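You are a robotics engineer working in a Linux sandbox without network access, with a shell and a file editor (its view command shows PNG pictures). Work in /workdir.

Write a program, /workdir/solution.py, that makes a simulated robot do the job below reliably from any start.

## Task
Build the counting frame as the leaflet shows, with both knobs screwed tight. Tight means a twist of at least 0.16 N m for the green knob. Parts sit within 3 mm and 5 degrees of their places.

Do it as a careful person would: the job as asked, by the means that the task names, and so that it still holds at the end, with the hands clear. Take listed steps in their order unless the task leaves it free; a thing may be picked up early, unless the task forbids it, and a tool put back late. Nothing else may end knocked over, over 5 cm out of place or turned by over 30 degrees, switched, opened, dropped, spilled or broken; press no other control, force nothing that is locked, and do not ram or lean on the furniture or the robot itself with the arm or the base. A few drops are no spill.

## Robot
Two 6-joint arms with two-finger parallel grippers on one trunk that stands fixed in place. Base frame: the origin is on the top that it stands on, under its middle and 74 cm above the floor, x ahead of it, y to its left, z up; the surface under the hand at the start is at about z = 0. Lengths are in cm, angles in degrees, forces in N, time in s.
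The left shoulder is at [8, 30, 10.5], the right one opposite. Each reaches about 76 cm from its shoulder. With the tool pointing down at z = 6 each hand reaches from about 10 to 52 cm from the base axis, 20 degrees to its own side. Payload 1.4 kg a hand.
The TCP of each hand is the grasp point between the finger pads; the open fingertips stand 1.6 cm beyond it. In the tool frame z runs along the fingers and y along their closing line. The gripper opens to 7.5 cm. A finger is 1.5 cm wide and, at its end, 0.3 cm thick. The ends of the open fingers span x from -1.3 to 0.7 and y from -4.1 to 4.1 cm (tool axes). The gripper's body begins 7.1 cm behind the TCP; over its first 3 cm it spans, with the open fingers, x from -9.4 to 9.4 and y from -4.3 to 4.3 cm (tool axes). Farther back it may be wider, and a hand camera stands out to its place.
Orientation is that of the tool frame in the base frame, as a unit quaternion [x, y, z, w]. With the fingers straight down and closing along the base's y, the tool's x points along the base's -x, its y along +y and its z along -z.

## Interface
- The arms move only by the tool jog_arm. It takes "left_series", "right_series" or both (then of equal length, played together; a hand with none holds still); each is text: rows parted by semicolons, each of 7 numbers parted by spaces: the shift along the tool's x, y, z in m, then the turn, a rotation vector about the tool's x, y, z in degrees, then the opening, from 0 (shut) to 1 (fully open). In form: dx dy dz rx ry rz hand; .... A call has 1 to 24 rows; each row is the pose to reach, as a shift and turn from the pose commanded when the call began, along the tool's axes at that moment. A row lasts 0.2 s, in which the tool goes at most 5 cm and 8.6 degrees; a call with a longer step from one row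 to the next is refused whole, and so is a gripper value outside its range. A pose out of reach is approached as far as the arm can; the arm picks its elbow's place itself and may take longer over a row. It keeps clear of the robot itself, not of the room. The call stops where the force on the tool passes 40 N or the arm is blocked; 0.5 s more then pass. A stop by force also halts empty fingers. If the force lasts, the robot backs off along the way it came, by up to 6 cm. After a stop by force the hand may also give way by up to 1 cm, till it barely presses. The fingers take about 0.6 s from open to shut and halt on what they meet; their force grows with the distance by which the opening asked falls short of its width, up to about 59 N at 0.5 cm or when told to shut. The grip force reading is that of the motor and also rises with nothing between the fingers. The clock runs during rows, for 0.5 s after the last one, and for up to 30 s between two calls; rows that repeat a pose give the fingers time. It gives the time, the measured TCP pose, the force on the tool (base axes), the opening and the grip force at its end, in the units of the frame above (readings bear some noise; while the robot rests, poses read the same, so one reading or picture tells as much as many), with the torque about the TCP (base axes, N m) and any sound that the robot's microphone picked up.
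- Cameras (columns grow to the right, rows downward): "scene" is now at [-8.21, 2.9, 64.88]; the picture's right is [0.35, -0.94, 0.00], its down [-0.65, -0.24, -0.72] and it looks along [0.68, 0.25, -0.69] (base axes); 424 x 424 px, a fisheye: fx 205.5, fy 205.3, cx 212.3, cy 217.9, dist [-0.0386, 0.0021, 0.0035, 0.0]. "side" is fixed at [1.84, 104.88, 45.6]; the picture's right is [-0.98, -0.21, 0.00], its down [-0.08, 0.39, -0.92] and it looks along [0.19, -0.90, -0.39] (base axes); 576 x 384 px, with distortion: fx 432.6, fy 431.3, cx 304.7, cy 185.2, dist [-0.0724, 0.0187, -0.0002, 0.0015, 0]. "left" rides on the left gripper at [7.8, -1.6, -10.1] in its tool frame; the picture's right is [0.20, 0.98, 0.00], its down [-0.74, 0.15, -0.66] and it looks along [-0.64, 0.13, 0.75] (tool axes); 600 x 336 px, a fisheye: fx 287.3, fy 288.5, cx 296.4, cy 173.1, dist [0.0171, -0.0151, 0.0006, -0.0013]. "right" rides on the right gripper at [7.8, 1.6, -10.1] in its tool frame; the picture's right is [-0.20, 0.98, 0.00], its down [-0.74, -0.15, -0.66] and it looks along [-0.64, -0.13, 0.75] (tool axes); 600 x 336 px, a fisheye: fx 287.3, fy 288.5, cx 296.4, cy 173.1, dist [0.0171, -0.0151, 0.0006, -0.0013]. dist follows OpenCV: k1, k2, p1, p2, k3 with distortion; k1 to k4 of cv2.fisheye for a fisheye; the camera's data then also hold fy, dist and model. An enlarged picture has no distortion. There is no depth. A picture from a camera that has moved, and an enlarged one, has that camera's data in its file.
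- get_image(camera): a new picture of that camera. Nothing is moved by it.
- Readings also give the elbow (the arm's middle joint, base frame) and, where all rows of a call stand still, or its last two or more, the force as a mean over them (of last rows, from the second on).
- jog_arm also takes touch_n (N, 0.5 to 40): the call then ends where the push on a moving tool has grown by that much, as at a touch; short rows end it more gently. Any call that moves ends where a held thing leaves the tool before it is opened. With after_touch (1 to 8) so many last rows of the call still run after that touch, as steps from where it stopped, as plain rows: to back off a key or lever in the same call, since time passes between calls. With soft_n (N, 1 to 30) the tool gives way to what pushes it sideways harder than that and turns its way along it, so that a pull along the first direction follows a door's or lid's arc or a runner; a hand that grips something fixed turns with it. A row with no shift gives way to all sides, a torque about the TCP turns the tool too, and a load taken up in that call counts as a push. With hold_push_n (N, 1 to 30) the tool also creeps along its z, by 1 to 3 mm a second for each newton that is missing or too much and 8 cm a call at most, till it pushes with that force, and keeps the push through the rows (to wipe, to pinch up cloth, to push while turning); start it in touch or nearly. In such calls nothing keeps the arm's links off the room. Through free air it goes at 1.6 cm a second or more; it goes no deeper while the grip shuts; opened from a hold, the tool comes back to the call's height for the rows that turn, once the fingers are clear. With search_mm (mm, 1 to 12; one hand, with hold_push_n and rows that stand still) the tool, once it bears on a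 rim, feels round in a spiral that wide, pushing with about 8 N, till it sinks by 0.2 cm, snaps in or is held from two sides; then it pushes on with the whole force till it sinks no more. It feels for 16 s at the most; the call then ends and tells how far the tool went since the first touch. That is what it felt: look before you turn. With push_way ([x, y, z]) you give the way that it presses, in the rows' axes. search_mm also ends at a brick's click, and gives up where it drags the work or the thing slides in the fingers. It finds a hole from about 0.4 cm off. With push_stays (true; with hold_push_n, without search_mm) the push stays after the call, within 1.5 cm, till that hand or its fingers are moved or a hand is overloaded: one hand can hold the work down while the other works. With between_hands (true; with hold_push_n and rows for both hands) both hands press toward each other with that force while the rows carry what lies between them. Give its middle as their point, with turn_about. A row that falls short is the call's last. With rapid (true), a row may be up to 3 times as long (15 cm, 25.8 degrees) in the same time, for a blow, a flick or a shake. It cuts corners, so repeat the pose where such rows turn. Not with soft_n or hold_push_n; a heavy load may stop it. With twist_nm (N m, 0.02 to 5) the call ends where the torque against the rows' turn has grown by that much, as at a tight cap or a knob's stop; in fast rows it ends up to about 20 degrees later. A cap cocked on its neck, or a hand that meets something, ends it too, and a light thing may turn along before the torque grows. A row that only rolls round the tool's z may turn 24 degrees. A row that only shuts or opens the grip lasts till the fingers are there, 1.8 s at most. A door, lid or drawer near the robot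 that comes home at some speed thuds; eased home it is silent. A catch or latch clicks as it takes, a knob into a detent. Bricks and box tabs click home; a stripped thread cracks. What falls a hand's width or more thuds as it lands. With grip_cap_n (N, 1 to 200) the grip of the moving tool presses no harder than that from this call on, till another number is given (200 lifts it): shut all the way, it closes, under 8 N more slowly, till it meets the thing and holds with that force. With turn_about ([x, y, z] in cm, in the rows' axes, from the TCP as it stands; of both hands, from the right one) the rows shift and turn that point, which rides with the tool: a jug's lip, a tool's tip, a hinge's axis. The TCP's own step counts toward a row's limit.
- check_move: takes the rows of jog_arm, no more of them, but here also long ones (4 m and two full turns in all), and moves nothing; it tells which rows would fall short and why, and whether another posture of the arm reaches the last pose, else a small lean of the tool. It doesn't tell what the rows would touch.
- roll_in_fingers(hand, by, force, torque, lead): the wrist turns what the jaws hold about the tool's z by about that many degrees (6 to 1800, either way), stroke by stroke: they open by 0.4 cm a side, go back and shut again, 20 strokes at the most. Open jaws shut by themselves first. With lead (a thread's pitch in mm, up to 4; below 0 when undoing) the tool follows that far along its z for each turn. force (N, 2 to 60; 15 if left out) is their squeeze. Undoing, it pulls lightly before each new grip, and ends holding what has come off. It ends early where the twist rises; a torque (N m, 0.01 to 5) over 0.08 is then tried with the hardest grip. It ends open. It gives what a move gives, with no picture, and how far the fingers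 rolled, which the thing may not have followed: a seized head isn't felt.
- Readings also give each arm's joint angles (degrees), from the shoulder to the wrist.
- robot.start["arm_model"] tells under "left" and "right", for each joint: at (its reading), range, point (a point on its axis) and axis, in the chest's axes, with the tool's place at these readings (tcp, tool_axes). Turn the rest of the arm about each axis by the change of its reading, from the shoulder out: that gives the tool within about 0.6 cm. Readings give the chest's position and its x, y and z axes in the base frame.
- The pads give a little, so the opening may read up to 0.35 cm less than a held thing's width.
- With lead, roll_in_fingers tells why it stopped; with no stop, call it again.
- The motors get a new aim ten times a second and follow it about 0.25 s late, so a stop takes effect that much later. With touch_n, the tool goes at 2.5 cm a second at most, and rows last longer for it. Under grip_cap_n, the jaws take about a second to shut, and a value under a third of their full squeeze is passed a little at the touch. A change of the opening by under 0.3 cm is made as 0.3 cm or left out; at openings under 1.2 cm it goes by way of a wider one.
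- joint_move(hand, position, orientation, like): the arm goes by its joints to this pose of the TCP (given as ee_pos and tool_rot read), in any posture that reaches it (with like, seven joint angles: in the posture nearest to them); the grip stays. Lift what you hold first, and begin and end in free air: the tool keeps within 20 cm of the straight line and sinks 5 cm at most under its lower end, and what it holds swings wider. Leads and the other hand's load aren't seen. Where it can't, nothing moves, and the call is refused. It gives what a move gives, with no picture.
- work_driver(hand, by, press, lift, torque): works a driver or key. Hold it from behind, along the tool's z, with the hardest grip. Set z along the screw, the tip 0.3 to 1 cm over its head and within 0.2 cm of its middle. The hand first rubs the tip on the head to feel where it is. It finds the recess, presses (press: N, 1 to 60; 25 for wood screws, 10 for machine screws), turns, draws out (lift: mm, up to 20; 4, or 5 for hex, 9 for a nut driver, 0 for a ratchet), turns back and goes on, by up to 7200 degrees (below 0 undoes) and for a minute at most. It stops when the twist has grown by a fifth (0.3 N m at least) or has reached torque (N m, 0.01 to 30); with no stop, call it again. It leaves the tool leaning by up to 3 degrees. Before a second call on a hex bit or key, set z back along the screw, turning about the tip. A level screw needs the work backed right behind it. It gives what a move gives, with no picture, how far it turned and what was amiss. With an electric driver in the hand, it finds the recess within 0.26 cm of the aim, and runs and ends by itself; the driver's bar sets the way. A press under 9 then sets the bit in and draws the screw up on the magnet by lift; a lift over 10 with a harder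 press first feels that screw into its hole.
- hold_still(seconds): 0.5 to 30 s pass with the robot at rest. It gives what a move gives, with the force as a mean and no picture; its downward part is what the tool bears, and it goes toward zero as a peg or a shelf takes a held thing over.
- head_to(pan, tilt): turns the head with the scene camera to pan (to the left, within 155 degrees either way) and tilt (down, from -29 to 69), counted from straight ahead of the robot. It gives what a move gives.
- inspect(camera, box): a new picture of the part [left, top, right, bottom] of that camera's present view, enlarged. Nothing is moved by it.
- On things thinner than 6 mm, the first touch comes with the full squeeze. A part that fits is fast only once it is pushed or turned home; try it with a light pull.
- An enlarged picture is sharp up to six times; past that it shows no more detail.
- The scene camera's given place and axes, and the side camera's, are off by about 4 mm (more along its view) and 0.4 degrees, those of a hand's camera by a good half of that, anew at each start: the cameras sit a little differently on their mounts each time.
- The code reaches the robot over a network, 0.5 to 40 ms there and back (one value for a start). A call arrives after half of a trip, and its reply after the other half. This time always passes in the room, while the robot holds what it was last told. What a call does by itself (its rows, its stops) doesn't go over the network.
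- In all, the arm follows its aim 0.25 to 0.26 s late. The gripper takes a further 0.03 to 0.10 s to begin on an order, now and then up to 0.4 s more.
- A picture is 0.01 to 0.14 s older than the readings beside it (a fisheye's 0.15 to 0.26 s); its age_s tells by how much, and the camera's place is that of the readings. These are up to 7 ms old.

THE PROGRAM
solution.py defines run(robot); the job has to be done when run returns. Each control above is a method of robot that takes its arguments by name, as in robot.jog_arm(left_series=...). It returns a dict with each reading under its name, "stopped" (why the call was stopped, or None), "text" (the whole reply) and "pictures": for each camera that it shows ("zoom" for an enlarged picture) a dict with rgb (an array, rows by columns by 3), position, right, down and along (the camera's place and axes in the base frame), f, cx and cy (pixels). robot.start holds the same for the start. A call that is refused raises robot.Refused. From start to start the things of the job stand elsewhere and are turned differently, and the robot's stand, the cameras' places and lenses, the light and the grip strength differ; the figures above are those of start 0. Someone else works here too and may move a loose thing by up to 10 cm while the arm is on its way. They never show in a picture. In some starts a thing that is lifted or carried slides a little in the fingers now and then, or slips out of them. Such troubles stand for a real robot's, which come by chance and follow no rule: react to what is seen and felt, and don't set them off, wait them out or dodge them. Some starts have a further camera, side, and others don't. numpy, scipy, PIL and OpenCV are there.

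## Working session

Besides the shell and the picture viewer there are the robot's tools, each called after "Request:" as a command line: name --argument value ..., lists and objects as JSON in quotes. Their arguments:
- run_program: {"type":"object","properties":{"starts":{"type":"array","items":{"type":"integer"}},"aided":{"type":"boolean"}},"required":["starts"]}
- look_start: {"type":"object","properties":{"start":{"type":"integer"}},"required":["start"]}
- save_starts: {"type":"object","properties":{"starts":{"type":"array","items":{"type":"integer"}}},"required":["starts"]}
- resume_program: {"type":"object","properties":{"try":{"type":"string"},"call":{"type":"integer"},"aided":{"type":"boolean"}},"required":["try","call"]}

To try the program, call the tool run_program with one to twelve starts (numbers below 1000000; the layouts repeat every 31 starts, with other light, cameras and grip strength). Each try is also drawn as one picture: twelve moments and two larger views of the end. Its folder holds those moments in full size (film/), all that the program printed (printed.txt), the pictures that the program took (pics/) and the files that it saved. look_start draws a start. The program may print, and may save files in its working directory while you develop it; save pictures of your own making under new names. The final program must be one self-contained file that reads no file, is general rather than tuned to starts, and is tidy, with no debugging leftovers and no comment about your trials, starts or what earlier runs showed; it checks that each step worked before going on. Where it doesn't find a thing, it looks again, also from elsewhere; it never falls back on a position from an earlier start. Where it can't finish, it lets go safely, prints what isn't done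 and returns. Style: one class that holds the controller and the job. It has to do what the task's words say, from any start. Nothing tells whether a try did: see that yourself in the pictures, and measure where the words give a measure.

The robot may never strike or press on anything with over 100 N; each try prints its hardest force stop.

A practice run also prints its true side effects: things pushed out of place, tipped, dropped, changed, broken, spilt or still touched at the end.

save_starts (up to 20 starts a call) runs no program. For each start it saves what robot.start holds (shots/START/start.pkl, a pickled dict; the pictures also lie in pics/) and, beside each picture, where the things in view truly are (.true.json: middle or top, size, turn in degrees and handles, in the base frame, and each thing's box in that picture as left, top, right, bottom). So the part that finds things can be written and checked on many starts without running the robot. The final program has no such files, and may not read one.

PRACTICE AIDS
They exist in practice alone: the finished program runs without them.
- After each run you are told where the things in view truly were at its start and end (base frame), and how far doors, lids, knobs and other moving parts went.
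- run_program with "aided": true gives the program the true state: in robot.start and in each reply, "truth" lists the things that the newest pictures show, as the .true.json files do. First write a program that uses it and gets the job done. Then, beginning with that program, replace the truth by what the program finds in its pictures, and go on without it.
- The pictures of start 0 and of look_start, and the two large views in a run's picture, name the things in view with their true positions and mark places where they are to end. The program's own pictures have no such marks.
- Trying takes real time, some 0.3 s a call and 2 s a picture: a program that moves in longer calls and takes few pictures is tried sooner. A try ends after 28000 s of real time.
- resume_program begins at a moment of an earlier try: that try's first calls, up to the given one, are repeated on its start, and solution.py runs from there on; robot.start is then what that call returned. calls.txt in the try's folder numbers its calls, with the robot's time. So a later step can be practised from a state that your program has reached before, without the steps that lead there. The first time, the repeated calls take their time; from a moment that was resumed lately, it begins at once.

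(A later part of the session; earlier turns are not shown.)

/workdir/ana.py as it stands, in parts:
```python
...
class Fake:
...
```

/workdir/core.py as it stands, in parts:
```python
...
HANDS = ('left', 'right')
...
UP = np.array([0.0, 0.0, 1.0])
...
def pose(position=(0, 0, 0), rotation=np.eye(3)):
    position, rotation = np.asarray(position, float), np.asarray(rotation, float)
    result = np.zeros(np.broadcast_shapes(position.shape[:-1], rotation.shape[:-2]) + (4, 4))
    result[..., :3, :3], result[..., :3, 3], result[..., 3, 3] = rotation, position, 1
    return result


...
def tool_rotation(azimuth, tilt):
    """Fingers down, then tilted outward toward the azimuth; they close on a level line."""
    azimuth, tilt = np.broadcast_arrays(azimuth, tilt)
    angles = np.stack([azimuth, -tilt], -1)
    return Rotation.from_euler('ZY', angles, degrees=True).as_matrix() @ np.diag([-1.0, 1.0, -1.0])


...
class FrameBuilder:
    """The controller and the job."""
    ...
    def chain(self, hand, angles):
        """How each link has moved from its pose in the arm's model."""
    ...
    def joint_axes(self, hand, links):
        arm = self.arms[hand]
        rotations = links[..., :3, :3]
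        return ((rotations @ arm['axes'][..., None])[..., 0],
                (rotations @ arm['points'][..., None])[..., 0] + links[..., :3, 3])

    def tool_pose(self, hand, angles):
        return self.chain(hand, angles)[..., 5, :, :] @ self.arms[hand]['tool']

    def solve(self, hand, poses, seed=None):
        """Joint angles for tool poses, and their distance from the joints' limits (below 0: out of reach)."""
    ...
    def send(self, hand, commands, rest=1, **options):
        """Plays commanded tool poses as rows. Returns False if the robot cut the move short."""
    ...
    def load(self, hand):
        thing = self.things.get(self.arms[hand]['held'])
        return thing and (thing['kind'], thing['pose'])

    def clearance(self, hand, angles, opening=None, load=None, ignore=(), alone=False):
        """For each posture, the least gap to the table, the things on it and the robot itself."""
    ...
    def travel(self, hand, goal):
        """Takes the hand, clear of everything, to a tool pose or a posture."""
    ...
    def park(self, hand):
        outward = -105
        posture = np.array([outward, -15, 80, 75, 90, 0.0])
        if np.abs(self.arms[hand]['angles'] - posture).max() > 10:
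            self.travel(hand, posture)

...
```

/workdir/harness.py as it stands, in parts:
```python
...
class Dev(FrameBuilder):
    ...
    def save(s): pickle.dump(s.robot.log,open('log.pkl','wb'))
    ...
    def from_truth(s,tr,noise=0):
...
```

Request:
run_program --starts '[3]' --aided true

```text
start 3: the program ran to its end; ended at 412 s after 209 calls; force stops 0; side effects: none; picture: runs/011_start3/film.png
truly, at the start (base frame, cm): counting frame base middle [29.0, -3.1, 9.3], turned -96.0 degrees; wooden rod middle [34.9, -23.3, 8.5], turned -111.0 degrees; wooden rod middle [33.2, -27.5, 8.5], turned -111.0 degrees; wooden rod middle [32.0, -32.0, 8.5], turned -112.0 degrees; red wooden bead middle [32.4, 29.9, 1.8], turned -107.0 degrees; red wooden bead middle [24.5, 25.6, 1.8], turned -107.0 degrees; yellow wooden bead middle [28.2, 37.8, 1.8], turned -107.0 degrees; yellow wooden bead middle [36.7, 21.9, 1.8], turned -107.0 degrees; yellow wooden bead middle [34.3, 36.0, 1.8], turned -107.0 degrees; blue wooden bead middle [26.3, 31.7, 1.8], turned -107.0 degrees; blue wooden bead middle [30.6, 23.7, 1.8], turned -107.0 degrees; blue wooden bead middle [40.4, 34.1, 1.8], turned -107.0 degrees; blue wooden bead middle [38.6, 28.0, 1.8], turned -107.0 degrees; top rail middle [41.5, -2.8, 0.9], turned -88.0 degrees; green knob middle [10.9, -14.1, 1.2], turned 178.0 degrees; green knob middle [45.0, -36.3, 1.2], turned 166.0 degrees
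truly, at the end (base frame, cm): counting frame base middle [29.0, -3.1, 9.3], turned -96.0 degrees; wooden rod middle [34.9, -23.3, 8.5], turned -111.0 degrees; wooden rod middle [33.2, -27.5, 8.5], turned -111.0 degrees; wooden rod middle [32.0, -32.0, 8.5], turned -112.0 degrees; red wooden bead middle [32.4, 29.9, 1.8], turned -107.0 degrees; red wooden bead middle [24.5, 25.6, 1.8], turned -107.0 degrees; yellow wooden bead middle [28.2, 37.8, 1.8], turned -107.0 degrees; yellow wooden bead middle [36.7, 21.9, 1.8], turned -107.0 degrees; yellow wooden bead middle [34.3, 36.0, 1.8], turned -107.0 degrees; blue wooden bead middle [26.3, 31.7, 1.8], turned -107.0 degrees; blue wooden bead middle [30.6, 23.7, 1.8], turned -107.0 degrees; blue wooden bead middle [40.4, 34.1, 1.8], turned -107.0 degrees; blue wooden bead middle [38.6, 28.0, 1.8], turned -107.0 degrees; top rail middle [41.5, -2.8, 0.9], turned -88.0 degrees; green knob middle [10.9, -14.1, 1.2], turned 178.0 degrees; green knob middle [45.0, -36.3, 1.2], turned 166.0 degrees
step mean [-0.    0.41 -0.08  0.2   0.07 -0.08] std [0.09 0.15 0.21 0.15 0.12 0.11]
ramp mean [-0.06  0.32 -0.08  0.12 -0.04 -0.11] std [0.1  0.13 0.23 0.17 0.17 0.1 ]
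over mean [-0.13  0.45 -0.19  0.22 -0.09 -0.22] std [0.1  0.17 0.24 0.12 0.08 0.13]
dither mean [-0.09  0.33 -0.1   0.22  0.03 -0.14] std [0.08 0.1  0.11 0.11 0.1  0.07]
dither1 mean [-0.04  0.22  0.01  0.25  0.11 -0.15] std [0.06 0.09 0.1  0.13 0.07 0.11]
big mean [-0.16  0.53  0.11  0.14 -0.12 -0.4 ] std [0.16 0.14 0.2  0.16 0.17 0.14]
pulse 2 1.4 [-0.01  0.01  0.04  0.    0.    0.    0.01 -0.08] others rms [0.08 0.04 0.06 0.04 0.03]
pulse 2 1.8 [-0.08  0.    0.04  0.03  0.01 -0.01  0.13 -0.15] others rms [0.02 0.08 0.09 0.01 0.02]
pulse 2 2.2 [0.36 0.15 0.04 0.4  0.03 0.   0.25 0.2 ] others rms [0.04 0.03 0.06 0.02 0.04]
pulse 2 2.6 [0.64 0.41 0.14 0.15 0.61 0.44 0.19 0.32] others rms [0.04 0.06 0.09 0.06 0.03]
pulse 3 1.4 [ 0.   -0.02 -0.02 -0.12 -0.11  0.12 -0.12 -0.  ] others rms [0.03 0.09 0.1  0.01 0.03]
pulse 3 1.8 [ 0.56  0.22 -0.   -0.02  0.29  0.2  -0.02 -0.  ] others rms [0.05 0.05 0.05 0.05 0.06]
pulse 3 2.2 [ 0.64  0.61 -0.02 -0.02  0.59  0.69 -0.02 -0.  ] others rms [0.04 0.02 0.03 0.05 0.04]
pulse 3 2.6 [0.71 0.61 0.34 0.2  0.68 0.89 0.2  0.23] others rms [0.04 0.05 0.07 0.05 0.03]
pulse 4 1.4 [ 0.   -0.01  0.   -0.    0.02 -0.    0.02 -0.02] others rms [0.03 0.03 0.04 0.04 0.04]
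pulse 4 1.8 [-0.    0.    0.01 -0.01  0.09  0.02  0.   -0.  ] others rms [0.05 0.01 0.03 0.02 0.03]
pulse 4 2.2 [ 0.19 -0.01  0.19  0.21  0.12  0.1   0.22  0.1 ] others rms [0.05 0.02 0.03 0.05 0.04]
pulse 4 2.6 [0.31 0.29 0.2  0.21 0.1  0.4  0.2  0.19] others rms [0.04 0.04 0.04 0.04 0.03]
```

```bash
cd /workdir; cat runs/009_start0/pics/006_left.json 2>/dev/null || ls runs/009_start0/pics | head; cat > solution.py <<'E'
import sys; sys.path.insert(0,'/workdir')
from harness import *
def run(robot):
    d=Dev(robot); d.from_truth(robot.start['truth']); rng=np.random.default_rng(2); out=[]
    for h in HANDS:
        arm=d.arms[h]; s=1 if h=='left' else -1
        d.travel(h,pose([14,s*58,20],tool_rotation(s*75,25)))
        for k in range(16):
            az=s*rng.uniform(75,100); r=rng.uniform(16,50); z=rng.uniform(8,22); t=rng.uniform(15,40)
            T=pose([6+r*np.cos(np.radians(az)),s*30+r*np.sin(np.radians(az)),z],tool_rotation(az+rng.uniform(-40,40),t))
            q,m=d.solve(h,T)
            if m[0]<4 or d.clearance(h,q)[0]<2: continue
            q=q[0]; w=rng.choice([-1,1],6); d.travel(h,q-2.5*w); rec=[]
            for ww,v in ((w,np.linspace(-2,1.5,5)),(-w,np.linspace(-1,2,5))):
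                c=q+np.outer(v,ww); d.send(h,d.tool_pose(h,c)); rec.append((c[-1]-arm['angles']))
            out.append((h,q,(rec[0]-rec[1])/2*w,(rec[0]+rec[1])/2))
        d.park(h)
    pickle.dump(out,open('fr.pkl','wb')); d.save()
E
```

```text
000_left.json
000_left.png
000_right.json
000_right.png
000_scene.json
000_scene.png
000_side.json
000_side.png
001_left.json
001_left.png
```

Request:
run_program --starts '[3,7,9]' --aided true

```text
start 3: the program ran to its end; ended at 168 s after 79 calls; force stops 0; side effects: none; picture: runs/012_start3/film.png
truly, at the start (base frame, cm): counting frame base middle [29.0, -3.1, 9.3], turned -96.0 degrees; wooden rod middle [34.9, -23.3, 8.5], turned -111.0 degrees; wooden rod middle [33.2, -27.5, 8.5], turned -111.0 degrees; wooden rod middle [32.0, -32.0, 8.5], turned -112.0 degrees; red wooden bead middle [32.4, 29.9, 1.8], turned -107.0 degrees; red wooden bead middle [24.5, 25.6, 1.8], turned -107.0 degrees; yellow wooden bead middle [28.2, 37.8, 1.8], turned -107.0 degrees; yellow wooden bead middle [36.7, 21.9, 1.8], turned -107.0 degrees; yellow wooden bead middle [34.3, 36.0, 1.8], turned -107.0 degrees; blue wooden bead middle [26.3, 31.7, 1.8], turned -107.0 degrees; blue wooden bead middle [30.6, 23.7, 1.8], turned -107.0 degrees; blue wooden bead middle [40.4, 34.1, 1.8], turned -107.0 degrees; blue wooden bead middle [38.6, 28.0, 1.8], turned -107.0 degrees; top rail middle [41.5, -2.8, 0.9], turned -88.0 degrees; green knob middle [10.9, -14.1, 1.2], turned 178.0 degrees; green knob middle [45.0, -36.3, 1.2], turned 166.0 degrees
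truly, at the end (base frame, cm): counting frame base middle [29.0, -3.1, 9.3], turned -96.0 degrees; wooden rod middle [34.9, -23.3, 8.5], turned -111.0 degrees; wooden rod middle [33.2, -27.5, 8.5], turned -111.0 degrees; wooden rod middle [32.0, -32.0, 8.5], turned -112.0 degrees; red wooden bead middle [32.4, 29.9, 1.8], turned -107.0 degrees; red wooden bead middle [24.5, 25.6, 1.8], turned -107.0 degrees; yellow wooden bead middle [28.2, 37.8, 1.8], turned -107.0 degrees; yellow wooden bead middle [36.7, 21.9, 1.8], turned -107.0 degrees; yellow wooden bead middle [34.3, 36.0, 1.8], turned -107.0 degrees; blue wooden bead middle [26.3, 31.7, 1.8], turned -107.0 degrees; blue wooden bead middle [30.6, 23.7, 1.8], turned -107.0 degrees; blue wooden bead middle [40.4, 34.1, 1.8], turned -107.0 degrees; blue wooden bead middle [38.6, 28.0, 1.8], turned -107.0 degrees; top rail middle [41.5, -2.8, 0.9], turned -88.0 degrees; green knob middle [10.9, -14.1, 1.2], turned 178.0 degrees; green knob middle [45.0, -36.3, 1.2], turned 166.0 degrees

start 7: the program ran to its end; ended at 167 s after 79 calls; force stops 0; side effects: none; picture: runs/012_start7/film.png
truly, at the start (base frame, cm): counting frame base middle [27.3, -3.6, 9.3], turned -90.0 degrees; wooden rod middle [33.8, -31.7, 8.5], turned -92.0 degrees; wooden rod middle [33.6, -36.2, 8.5], turned -92.0 degrees; wooden rod middle [33.5, -40.7, 8.5], turned -92.0 degrees; red wooden bead middle [30.3, 26.0, 1.8], turned -127.0 degrees; red wooden bead middle [21.3, 24.7, 1.8], turned -127.0 degrees; yellow wooden bead middle [29.0, 35.0, 1.8], turned -127.0 degrees; yellow wooden bead middle [31.6, 17.1, 1.8], turned -127.0 degrees; yellow wooden bead middle [34.1, 31.2, 1.8], turned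 -127.0 degrees; blue wooden bead middle [25.1, 29.9, 1.8], turned -127.0 degrees; blue wooden bead middle [26.5, 20.9, 1.8], turned -127.0 degrees; blue wooden bead middle [39.2, 27.4, 1.8], turned -127.0 degrees; blue wooden bead middle [35.4, 22.2, 1.8], turned -127.0 degrees; top rail middle [40.1, -2.9, 0.9], turned 111.0 degrees; green knob middle [16.7, -25.8, 1.2], turned 67.0 degrees; green knob middle [15.9, -2.1, 1.2], turned 67.0 degrees
truly, at the end (base frame, cm): counting frame base middle [27.3, -3.6, 9.3], turned -90.0 degrees; wooden rod middle [33.8, -31.7, 8.5], turned -92.0 degrees; wooden rod middle [33.6, -36.2, 8.5], turned -92.0 degrees; wooden rod middle [33.5, -40.7, 8.5], turned -92.0 degrees; red wooden bead middle [30.3, 26.0, 1.8], turned -127.0 degrees; red wooden bead middle [21.3, 24.7, 1.8], turned -127.0 degrees; yellow wooden bead middle [29.0, 35.0, 1.8], turned -127.0 degrees; yellow wooden bead middle [31.6, 17.1, 1.8], turned -127.0 degrees; yellow wooden bead middle [34.1, 31.2, 1.8], turned -127.0 degrees; blue wooden bead middle [25.1, 29.9, 1.8], turned -127.0 degrees; blue wooden bead middle [26.5, 20.9, 1.8], turned -127.0 degrees; blue wooden bead middle [39.2, 27.4, 1.8], turned -127.0 degrees; blue wooden bead middle [35.4, 22.2, 1.8], turned -127.0 degrees; top rail middle [40.1, -2.9, 0.9], turned 111.0 degrees; green knob middle [16.7, -25.8, 1.2], turned 67.0 degrees; green knob middle [15.9, -2.1, 1.2], turned 67.0 degrees

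start 9: the program ran to its end; ended at 168 s after 79 calls; force stops 0; side effects: none; picture: runs/012_start9/film.png
truly, at the start (base frame, cm): counting frame base middle [21.9, -2.6, 9.3], turned 138.0 degrees; wooden rod middle [35.3, -27.9, 8.5], turned -88.0 degrees; wooden rod middle [35.9, -32.3, 8.5], turned -84.0 degrees; wooden rod middle [35.3, -36.9, 8.5], turned -88.0 degrees; red wooden bead middle [27.5, 26.7, 1.8], turned -109.0 degrees; red wooden bead middle [19.4, 22.8, 1.8], turned -109.0 degrees; yellow wooden bead middle [23.5, 34.9, 1.8], turned -109.0 degrees; yellow wooden bead middle [31.5, 18.6, 1.8], turned -109.0 degrees; yellow wooden bead middle [29.6, 32.8, 1.8], turned -109.0 degrees; blue wooden bead middle [21.4, 28.8, 1.8], turned -109.0 degrees; blue wooden bead middle [25.4, 20.7, 1.8], turned -109.0 degrees; blue wooden bead middle [35.6, 30.7, 1.8], turned -109.0 degrees; blue wooden bead middle [33.5, 24.7, 1.8], turned -109.0 degrees; top rail middle [41.8, -8.6, 0.9], turned 102.0 degrees; green knob middle [26.2, -26.0, 1.2], turned 131.0 degrees; green knob middle [26.0, -31.8, 1.2], turned -166.0 degrees
truly, at the end (base frame, cm): counting frame base middle [21.9, -2.6, 9.3], turned 138.0 degrees; wooden rod middle [35.3, -27.9, 8.5], turned -88.0 degrees; wooden rod middle [35.9, -32.3, 8.5], turned -84.0 degrees; wooden rod middle [35.3, -36.9, 8.5], turned -88.0 degrees; red wooden bead middle [27.5, 26.7, 1.8], turned -109.0 degrees; red wooden bead middle [19.4, 22.8, 1.8], turned -109.0 degrees; yellow wooden bead middle [23.5, 34.9, 1.8], turned -109.0 degrees; yellow wooden bead middle [31.5, 18.6, 1.8], turned -109.0 degrees; yellow wooden bead middle [29.6, 32.8, 1.8], turned -109.0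 degrees; blue wooden bead middle [21.4, 28.8, 1.8], turned -109.0 degrees; blue wooden bead middle [25.4, 20.7, 1.8], turned -109.0 degrees; blue wooden bead middle [35.6, 30.7, 1.8], turned -109.0 degrees; blue wooden bead middle [33.5, 24.7, 1.8], turned -109.0 degrees; top rail middle [41.8, -8.6, 0.9], turned 102.0 degrees; green knob middle [26.2, -26.0, 1.2], turned 131.0 degrees; green knob middle [26.0, -31.8, 1.2], turned -166.0 degrees
```

```bash
cd /workdir; cat runs/009_start0/pics/003_left.json; echo; grep -h '!!' runs/012*/printed.txt | head; cat > t11.py <<'E'
from harness import *
from ana import Fake
for st in (3,7,9):
    out=pickle.load(open(f'runs/012_start{st}/fr.pkl','rb')); b=FrameBuilder(Fake(pickle.load(open(f'shots/{st}/start.pkl','rb'))))
    for h in HANDS:
        o=[x for x in out if x[0]==h]; q=np.array([x[1] for x in o]); lag=np.array([x[2] for x in o]); sag=np.array([x[3] for x in o])
        links=b.chain(h,q); ax,P=b.joint_axes(h,links); tcp=b.tool_pose(h,q)[:,:3,3]
        rad=np.cross(ax[:,1],UP); R=lambda p:np.einsum('ni,ni->n',p-P[:,1],rad)
        xe,xw,xt=R(P[:,2]),R(P[:,3]),R(tcp)
        print(st,h,len(o),'lag',lag.mean(0),'sd',lag.std(0),'sag',sag.mean(0),'sd',sag.std(0))
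        A=np.c_[np.ones(len(o)),xw]
        for j in (1,2,3):
            A=np.c_[np.ones(len(o)),[0,(xe+xw)/2,xw-xe,xt-xw][j]]
            c=np.linalg.lstsq(A,lag[:,j],rcond=None)[0]; c2=np.linalg.lstsq(A,sag[:,j],rcond=None)[0]
            print('   J%d lag fit %.2f %.3f res %.2f | sag %.2f %.3f res %.2f'%(j+1,*c,(A@c-lag[:,j]).std(),*c2,(A@c2-sag[:,j]).std()), 'range',A[:,1].min().round(),A[:,1].max().round())
E
python3 t11.py
```

```text
3 left 13 lag [0.43 1.03 1.   0.85 0.88 0.82] sd [0.07 0.41 0.15 0.13 0.08 0.09] sag [-0.08 -0.16 -0.02 -0.14 -0.12  0.03] sd [0.06 0.14 0.17 0.09 0.11 0.11]
   J2 lag fit 0.40 0.042 res 0.13 | sag -0.01 -0.010 res 0.10 range -2.0 25.0
   J3 lag fit 1.24 -0.010 res 0.15 | sag -0.70 0.028 res 0.17 range 22.0 25.0
   J4 lag fit 0.66 0.033 res 0.12 | sag -0.28 0.026 res 0.07 range 3.0 8.0
3 right 12 lag [0.41 0.82 0.89 0.9  0.71 0.74] sd [0.1  0.45 0.13 0.09 0.13 0.12] sag [ 0.06 -0.13 -0.22  0.02 -0.05  0.02] sd [0.09 0.13 0.14 0.09 0.1  0.11]
   J2 lag fit 0.39 0.042 res 0.10 | sag -0.05 -0.007 res 0.10 range -5.0 26.0
   J3 lag fit 0.85 0.001 res 0.13 | sag -0.14 -0.003 res 0.14 range 22.0 25.0
   J4 lag fit 0.88 0.002 res 0.09 | sag -0.03 0.008 res 0.09 range 2.0 10.0
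7 left 13 lag [0.36 0.97 0.92 1.01 0.86 0.79] sd [0.14 0.42 0.16 0.13 0.13 0.15] sag [-0.12 -0.16 -0.18 -0.06 -0.09 -0.03] sd [0.11 0.09 0.17 0.19 0.13 0.14]
   J2 lag fit 0.32 0.044 res 0.12 | sag -0.10 -0.004 res 0.09 range -2.0 25.0
   J3 lag fit 1.63 -0.029 res 0.16 | sag 0.73 -0.037 res 0.17 range 22.0 25.0
   J4 lag fit 0.91 0.017 res 0.13 | sag -0.02 -0.007 res 0.19 range 3.0 8.0
7 right 12 lag [0.35 0.89 0.85 1.12 0.87 0.67] sd [0.19 0.45 0.25 0.17 0.15 0.13] sag [ 0.   -0.09 -0.36  0.08 -0.07 -0.05] sd [0.17 0.17 0.17 0.12 0.13 0.2 ]
   J2 lag fit 0.47 0.042 res 0.13 | sag -0.00 -0.008 res 0.14 range -5.0 26.0
   J3 lag fit 0.25 0.024 res 0.24 | sag -0.78 0.017 res 0.17 range 22.0 25.0
   J4 lag fit 0.99 0.020 res 0.16 | sag 0.02 0.008 res 0.12 range 2.0 10.0
9 left 13 lag [0.4  1.1  0.86 0.95 0.85 0.7 ] sd [0.13 0.38 0.15 0.13 0.14 0.12] sag [-0.02  0.02 -0.32  0.04 -0.04 -0.02] sd [0.16 0.19 0.22 0.17 0.19 0.12]
   J2 lag fit 0.51 0.040 res 0.11 | sag 0.22 -0.013 res 0.14 range -2.0 25.0
   J3 lag fit 1.68 -0.034 res 0.15 | sag 1.84 -0.088 res 0.21 range 22.0 25.0
   J4 lag fit 0.83 0.020 res 0.13 | sag 0.16 -0.021 res 0.16 range 3.0 8.0
9 right 12 lag [0.49 0.92 1.13 0.87 0.81 0.83] sd [0.14 0.42 0.15 0.14 0.09 0.16] sag [ 0.07 -0.14 -0.18 -0.03 -0.02  0.06] sd [0.11 0.13 0.1  0.09 0.1  0.09]
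   J2 lag fit 0.53 0.039 res 0.11 | sag -0.06 -0.008 res 0.10 range -5.0 26.0
   J3 lag fit -0.51 0.067 res 0.13 | sag -0.65 0.020 res 0.10 range 22.0 25.0
   J4 lag fit 0.68 0.030 res 0.12 | sag 0.16 -0.031 res 0.06 range 2.0 10.0cat: runs/009_start0/pics/003_left.json: No such file or directory
```

```bash
cd /workdir; ls runs/009_start0/pics | sed -n 9,20p; cat runs/009_start0/pics/001_left.json; python3 -c "
import pickle
l=pickle.load(open('runs/009_start0/log.pkl','rb'))
for x in l[4:7]: print({k:v for k,v in x[3].items() if k not in('truth','text')})
print(l[5][3]['text'][:600]); print(l[4][3]['text'][:1500])
s=pickle.load(open('shots/0/start.pkl','rb')); print({k:v for k,v in s['pictures']['left'].items() if k!='rgb'})"
```

```text
001_left.json
001_left.png
002_right.json
002_right.png
007_left.json
007_left.png
010_left.json
010_left.png
018_left.json
018_left.png
027_left.json
027_left.png
{"position": [32.07, 27.75, 21.61], "right": [-0.208, 0.978, -0.0116], "down": [0.7422, 0.1655, 0.6494], "along": [0.6371, 0.1263, -0.7604], "f": 287.3, "cx": 296.4, "cy": 173.1, "fy": 288.5, "dist": [0.0171, -0.0151, 0.0006, -0.0013], "model": "fisheye", "age_s": 0.222}{'stopped': None, 't': 11.6, 'left_ee_pos': [34.7, 2.44, 19.92], 'left_tool_rot': [0.397, 0.885, -0.071, 0.234], 'left_wrist_force': [5.3, -4.5, 2.5], 'left_mean force': [5.44, -4.27, 4.09], 'left_torque': [0.0, 0.08, 0.06], 'left_gripper_width': 2.98, 'left_grip_force': 0.1, 'left_joint angles': [45.0, 13.2, 0.0, 74.6, 63.9, 91.9, -3.8], 'left_elbow': [11.7, 24.3, 36.19], 'right_ee_pos': [-0.88, -3.59, 30.61], 'right_tool_rot': [0.742, -0.574, -0.273, -0.214], 'right_wrist_force': [1.0, 0.5, 2.7], 'right_mean force': [1.18, 0.38, 2.92], 'right_torque': [-0.09, -0.12, 0.02], 'right_gripper_width': 7.5, 'right_grip_force':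 0.1, 'right_joint angles': [104.9, -14.9, 0.0, 80.1, 74.1, 90.5, 0.2], 'right_elbow': [7.18, -34.59, 36.01], "left joints allow a turn about the tool's z of": [110.0, -120.0], 'chest position': [0.0, 0.01, 10.48], 'chest axes': [[1.0, 0.0, 0.0], [0.0, 1.0, 0.0], [0.0, 0.0, 1.0]], 'head pan, tilt': [20.4, 43.9]}
{'stopped': None, 'taken': ''}
{'stopped': None, 't': 13.3, 'left_ee_pos': [35.18, 1.34, 18.21], 'left_tool_rot': [0.396, 0.883, -0.076, 0.241], 'left_wrist_force': [-0.1, 0.8, 3.3], 'left_torque': [0.07, 0.04, -0.08], 'left_gripper_width': 2.98, 'left_grip_force': 0.0, 'left_joint angles': [45.6, 13.9, 0.0, 78.0, 58.9, 91.9, -3.2], 'left_elbow': [11.81, 24.0, 36.09], 'right_ee_pos': [-0.89, -3.59, 30.59], 'right_tool_rot': [0.742, -0.574, -0.273, -0.214], 'right_wrist_force': [1.1, 0.8, 2.8], 'right_torque': [-0.05, -0.09, 0.01], 'right_gripper_width': 7.5, 'right_grip_force': 0.0, 'right_joint angles': [104.9, -14.8, 0.0, 80.2, 74.1, 90.5, 0.2], 'right_elbow': [7.18, -34.59, 36.01], "left joints allow a turn about the tool's z of": [120.0, -120.0], 'chest position': [0.0, 0.01, 10.48], 'chest axes': [[1.0, 0.0, 0.0], [0.0, 1.0, 0.0], [0.0, 0.0, 1.0]], 'head pan, tilt': [20.4, 43.9]}
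taken
t: 11.6
left_ee_pos: [34.7, 2.44, 19.92]
left_tool_rot: [0.397, 0.885, -0.071, 0.234]
left_wrist_force: [5.3, -4.5, 2.5]
left_mean force: [5.44, -4.27, 4.09]
left_torque: [0.0, 0.08, 0.06]
left_gripper_width: 2.98
left_grip_force: 0.1
left_joint angles: [45.0, 13.2, 0.0, 74.6, 63.9, 91.9, -3.8]
left_elbow: [11.7, 24.3, 36.19]
right_ee_pos: [-0.88, -3.59, 30.61]
right_tool_rot: [0.742, -0.574, -0.273, -0.214]
right_wrist_force: [1.0, 0.5, 2.7]
right_mean force: [1.18, 0.38, 2.92]
right_torque: [-0.09, -0.12, 0.02]
right_gripper_width: 7.5
right_grip_force: 0.1
right_joint angles: [104.9, -14.9, 0.0, 80.1, 74.1, 90.5, 0.2]
right_elbow: [7.18, -34.59, 36.01]
left joints allow a turn about the tool's z of: [110.0, -120.0]
chest position: [0.0, 0.01, 10.48]
chest axes: [[1.0, 0.0, 0.0], [0.0, 1.0, 0.0], [0.0, 0.0, 1.0]]
head pan, tilt: [20.4, 43.9]
{'position': array([32.07, 27.77, 21.61]), 'right': array([-0.2085,  0.9779, -0.0113]), 'down': array([0.7423, 0.1658, 0.6492]), 'along': array([ 0.6368,  0.1269, -0.7605]), 'f': 287.3, 'cx': 296.4, 'cy': 173.1, 'fy': 288.5, 'dist': array([ 0.0171, -0.0151,  0.0006, -0.0013]), 'model': 'fisheye', 'age_s': 0.222}
```

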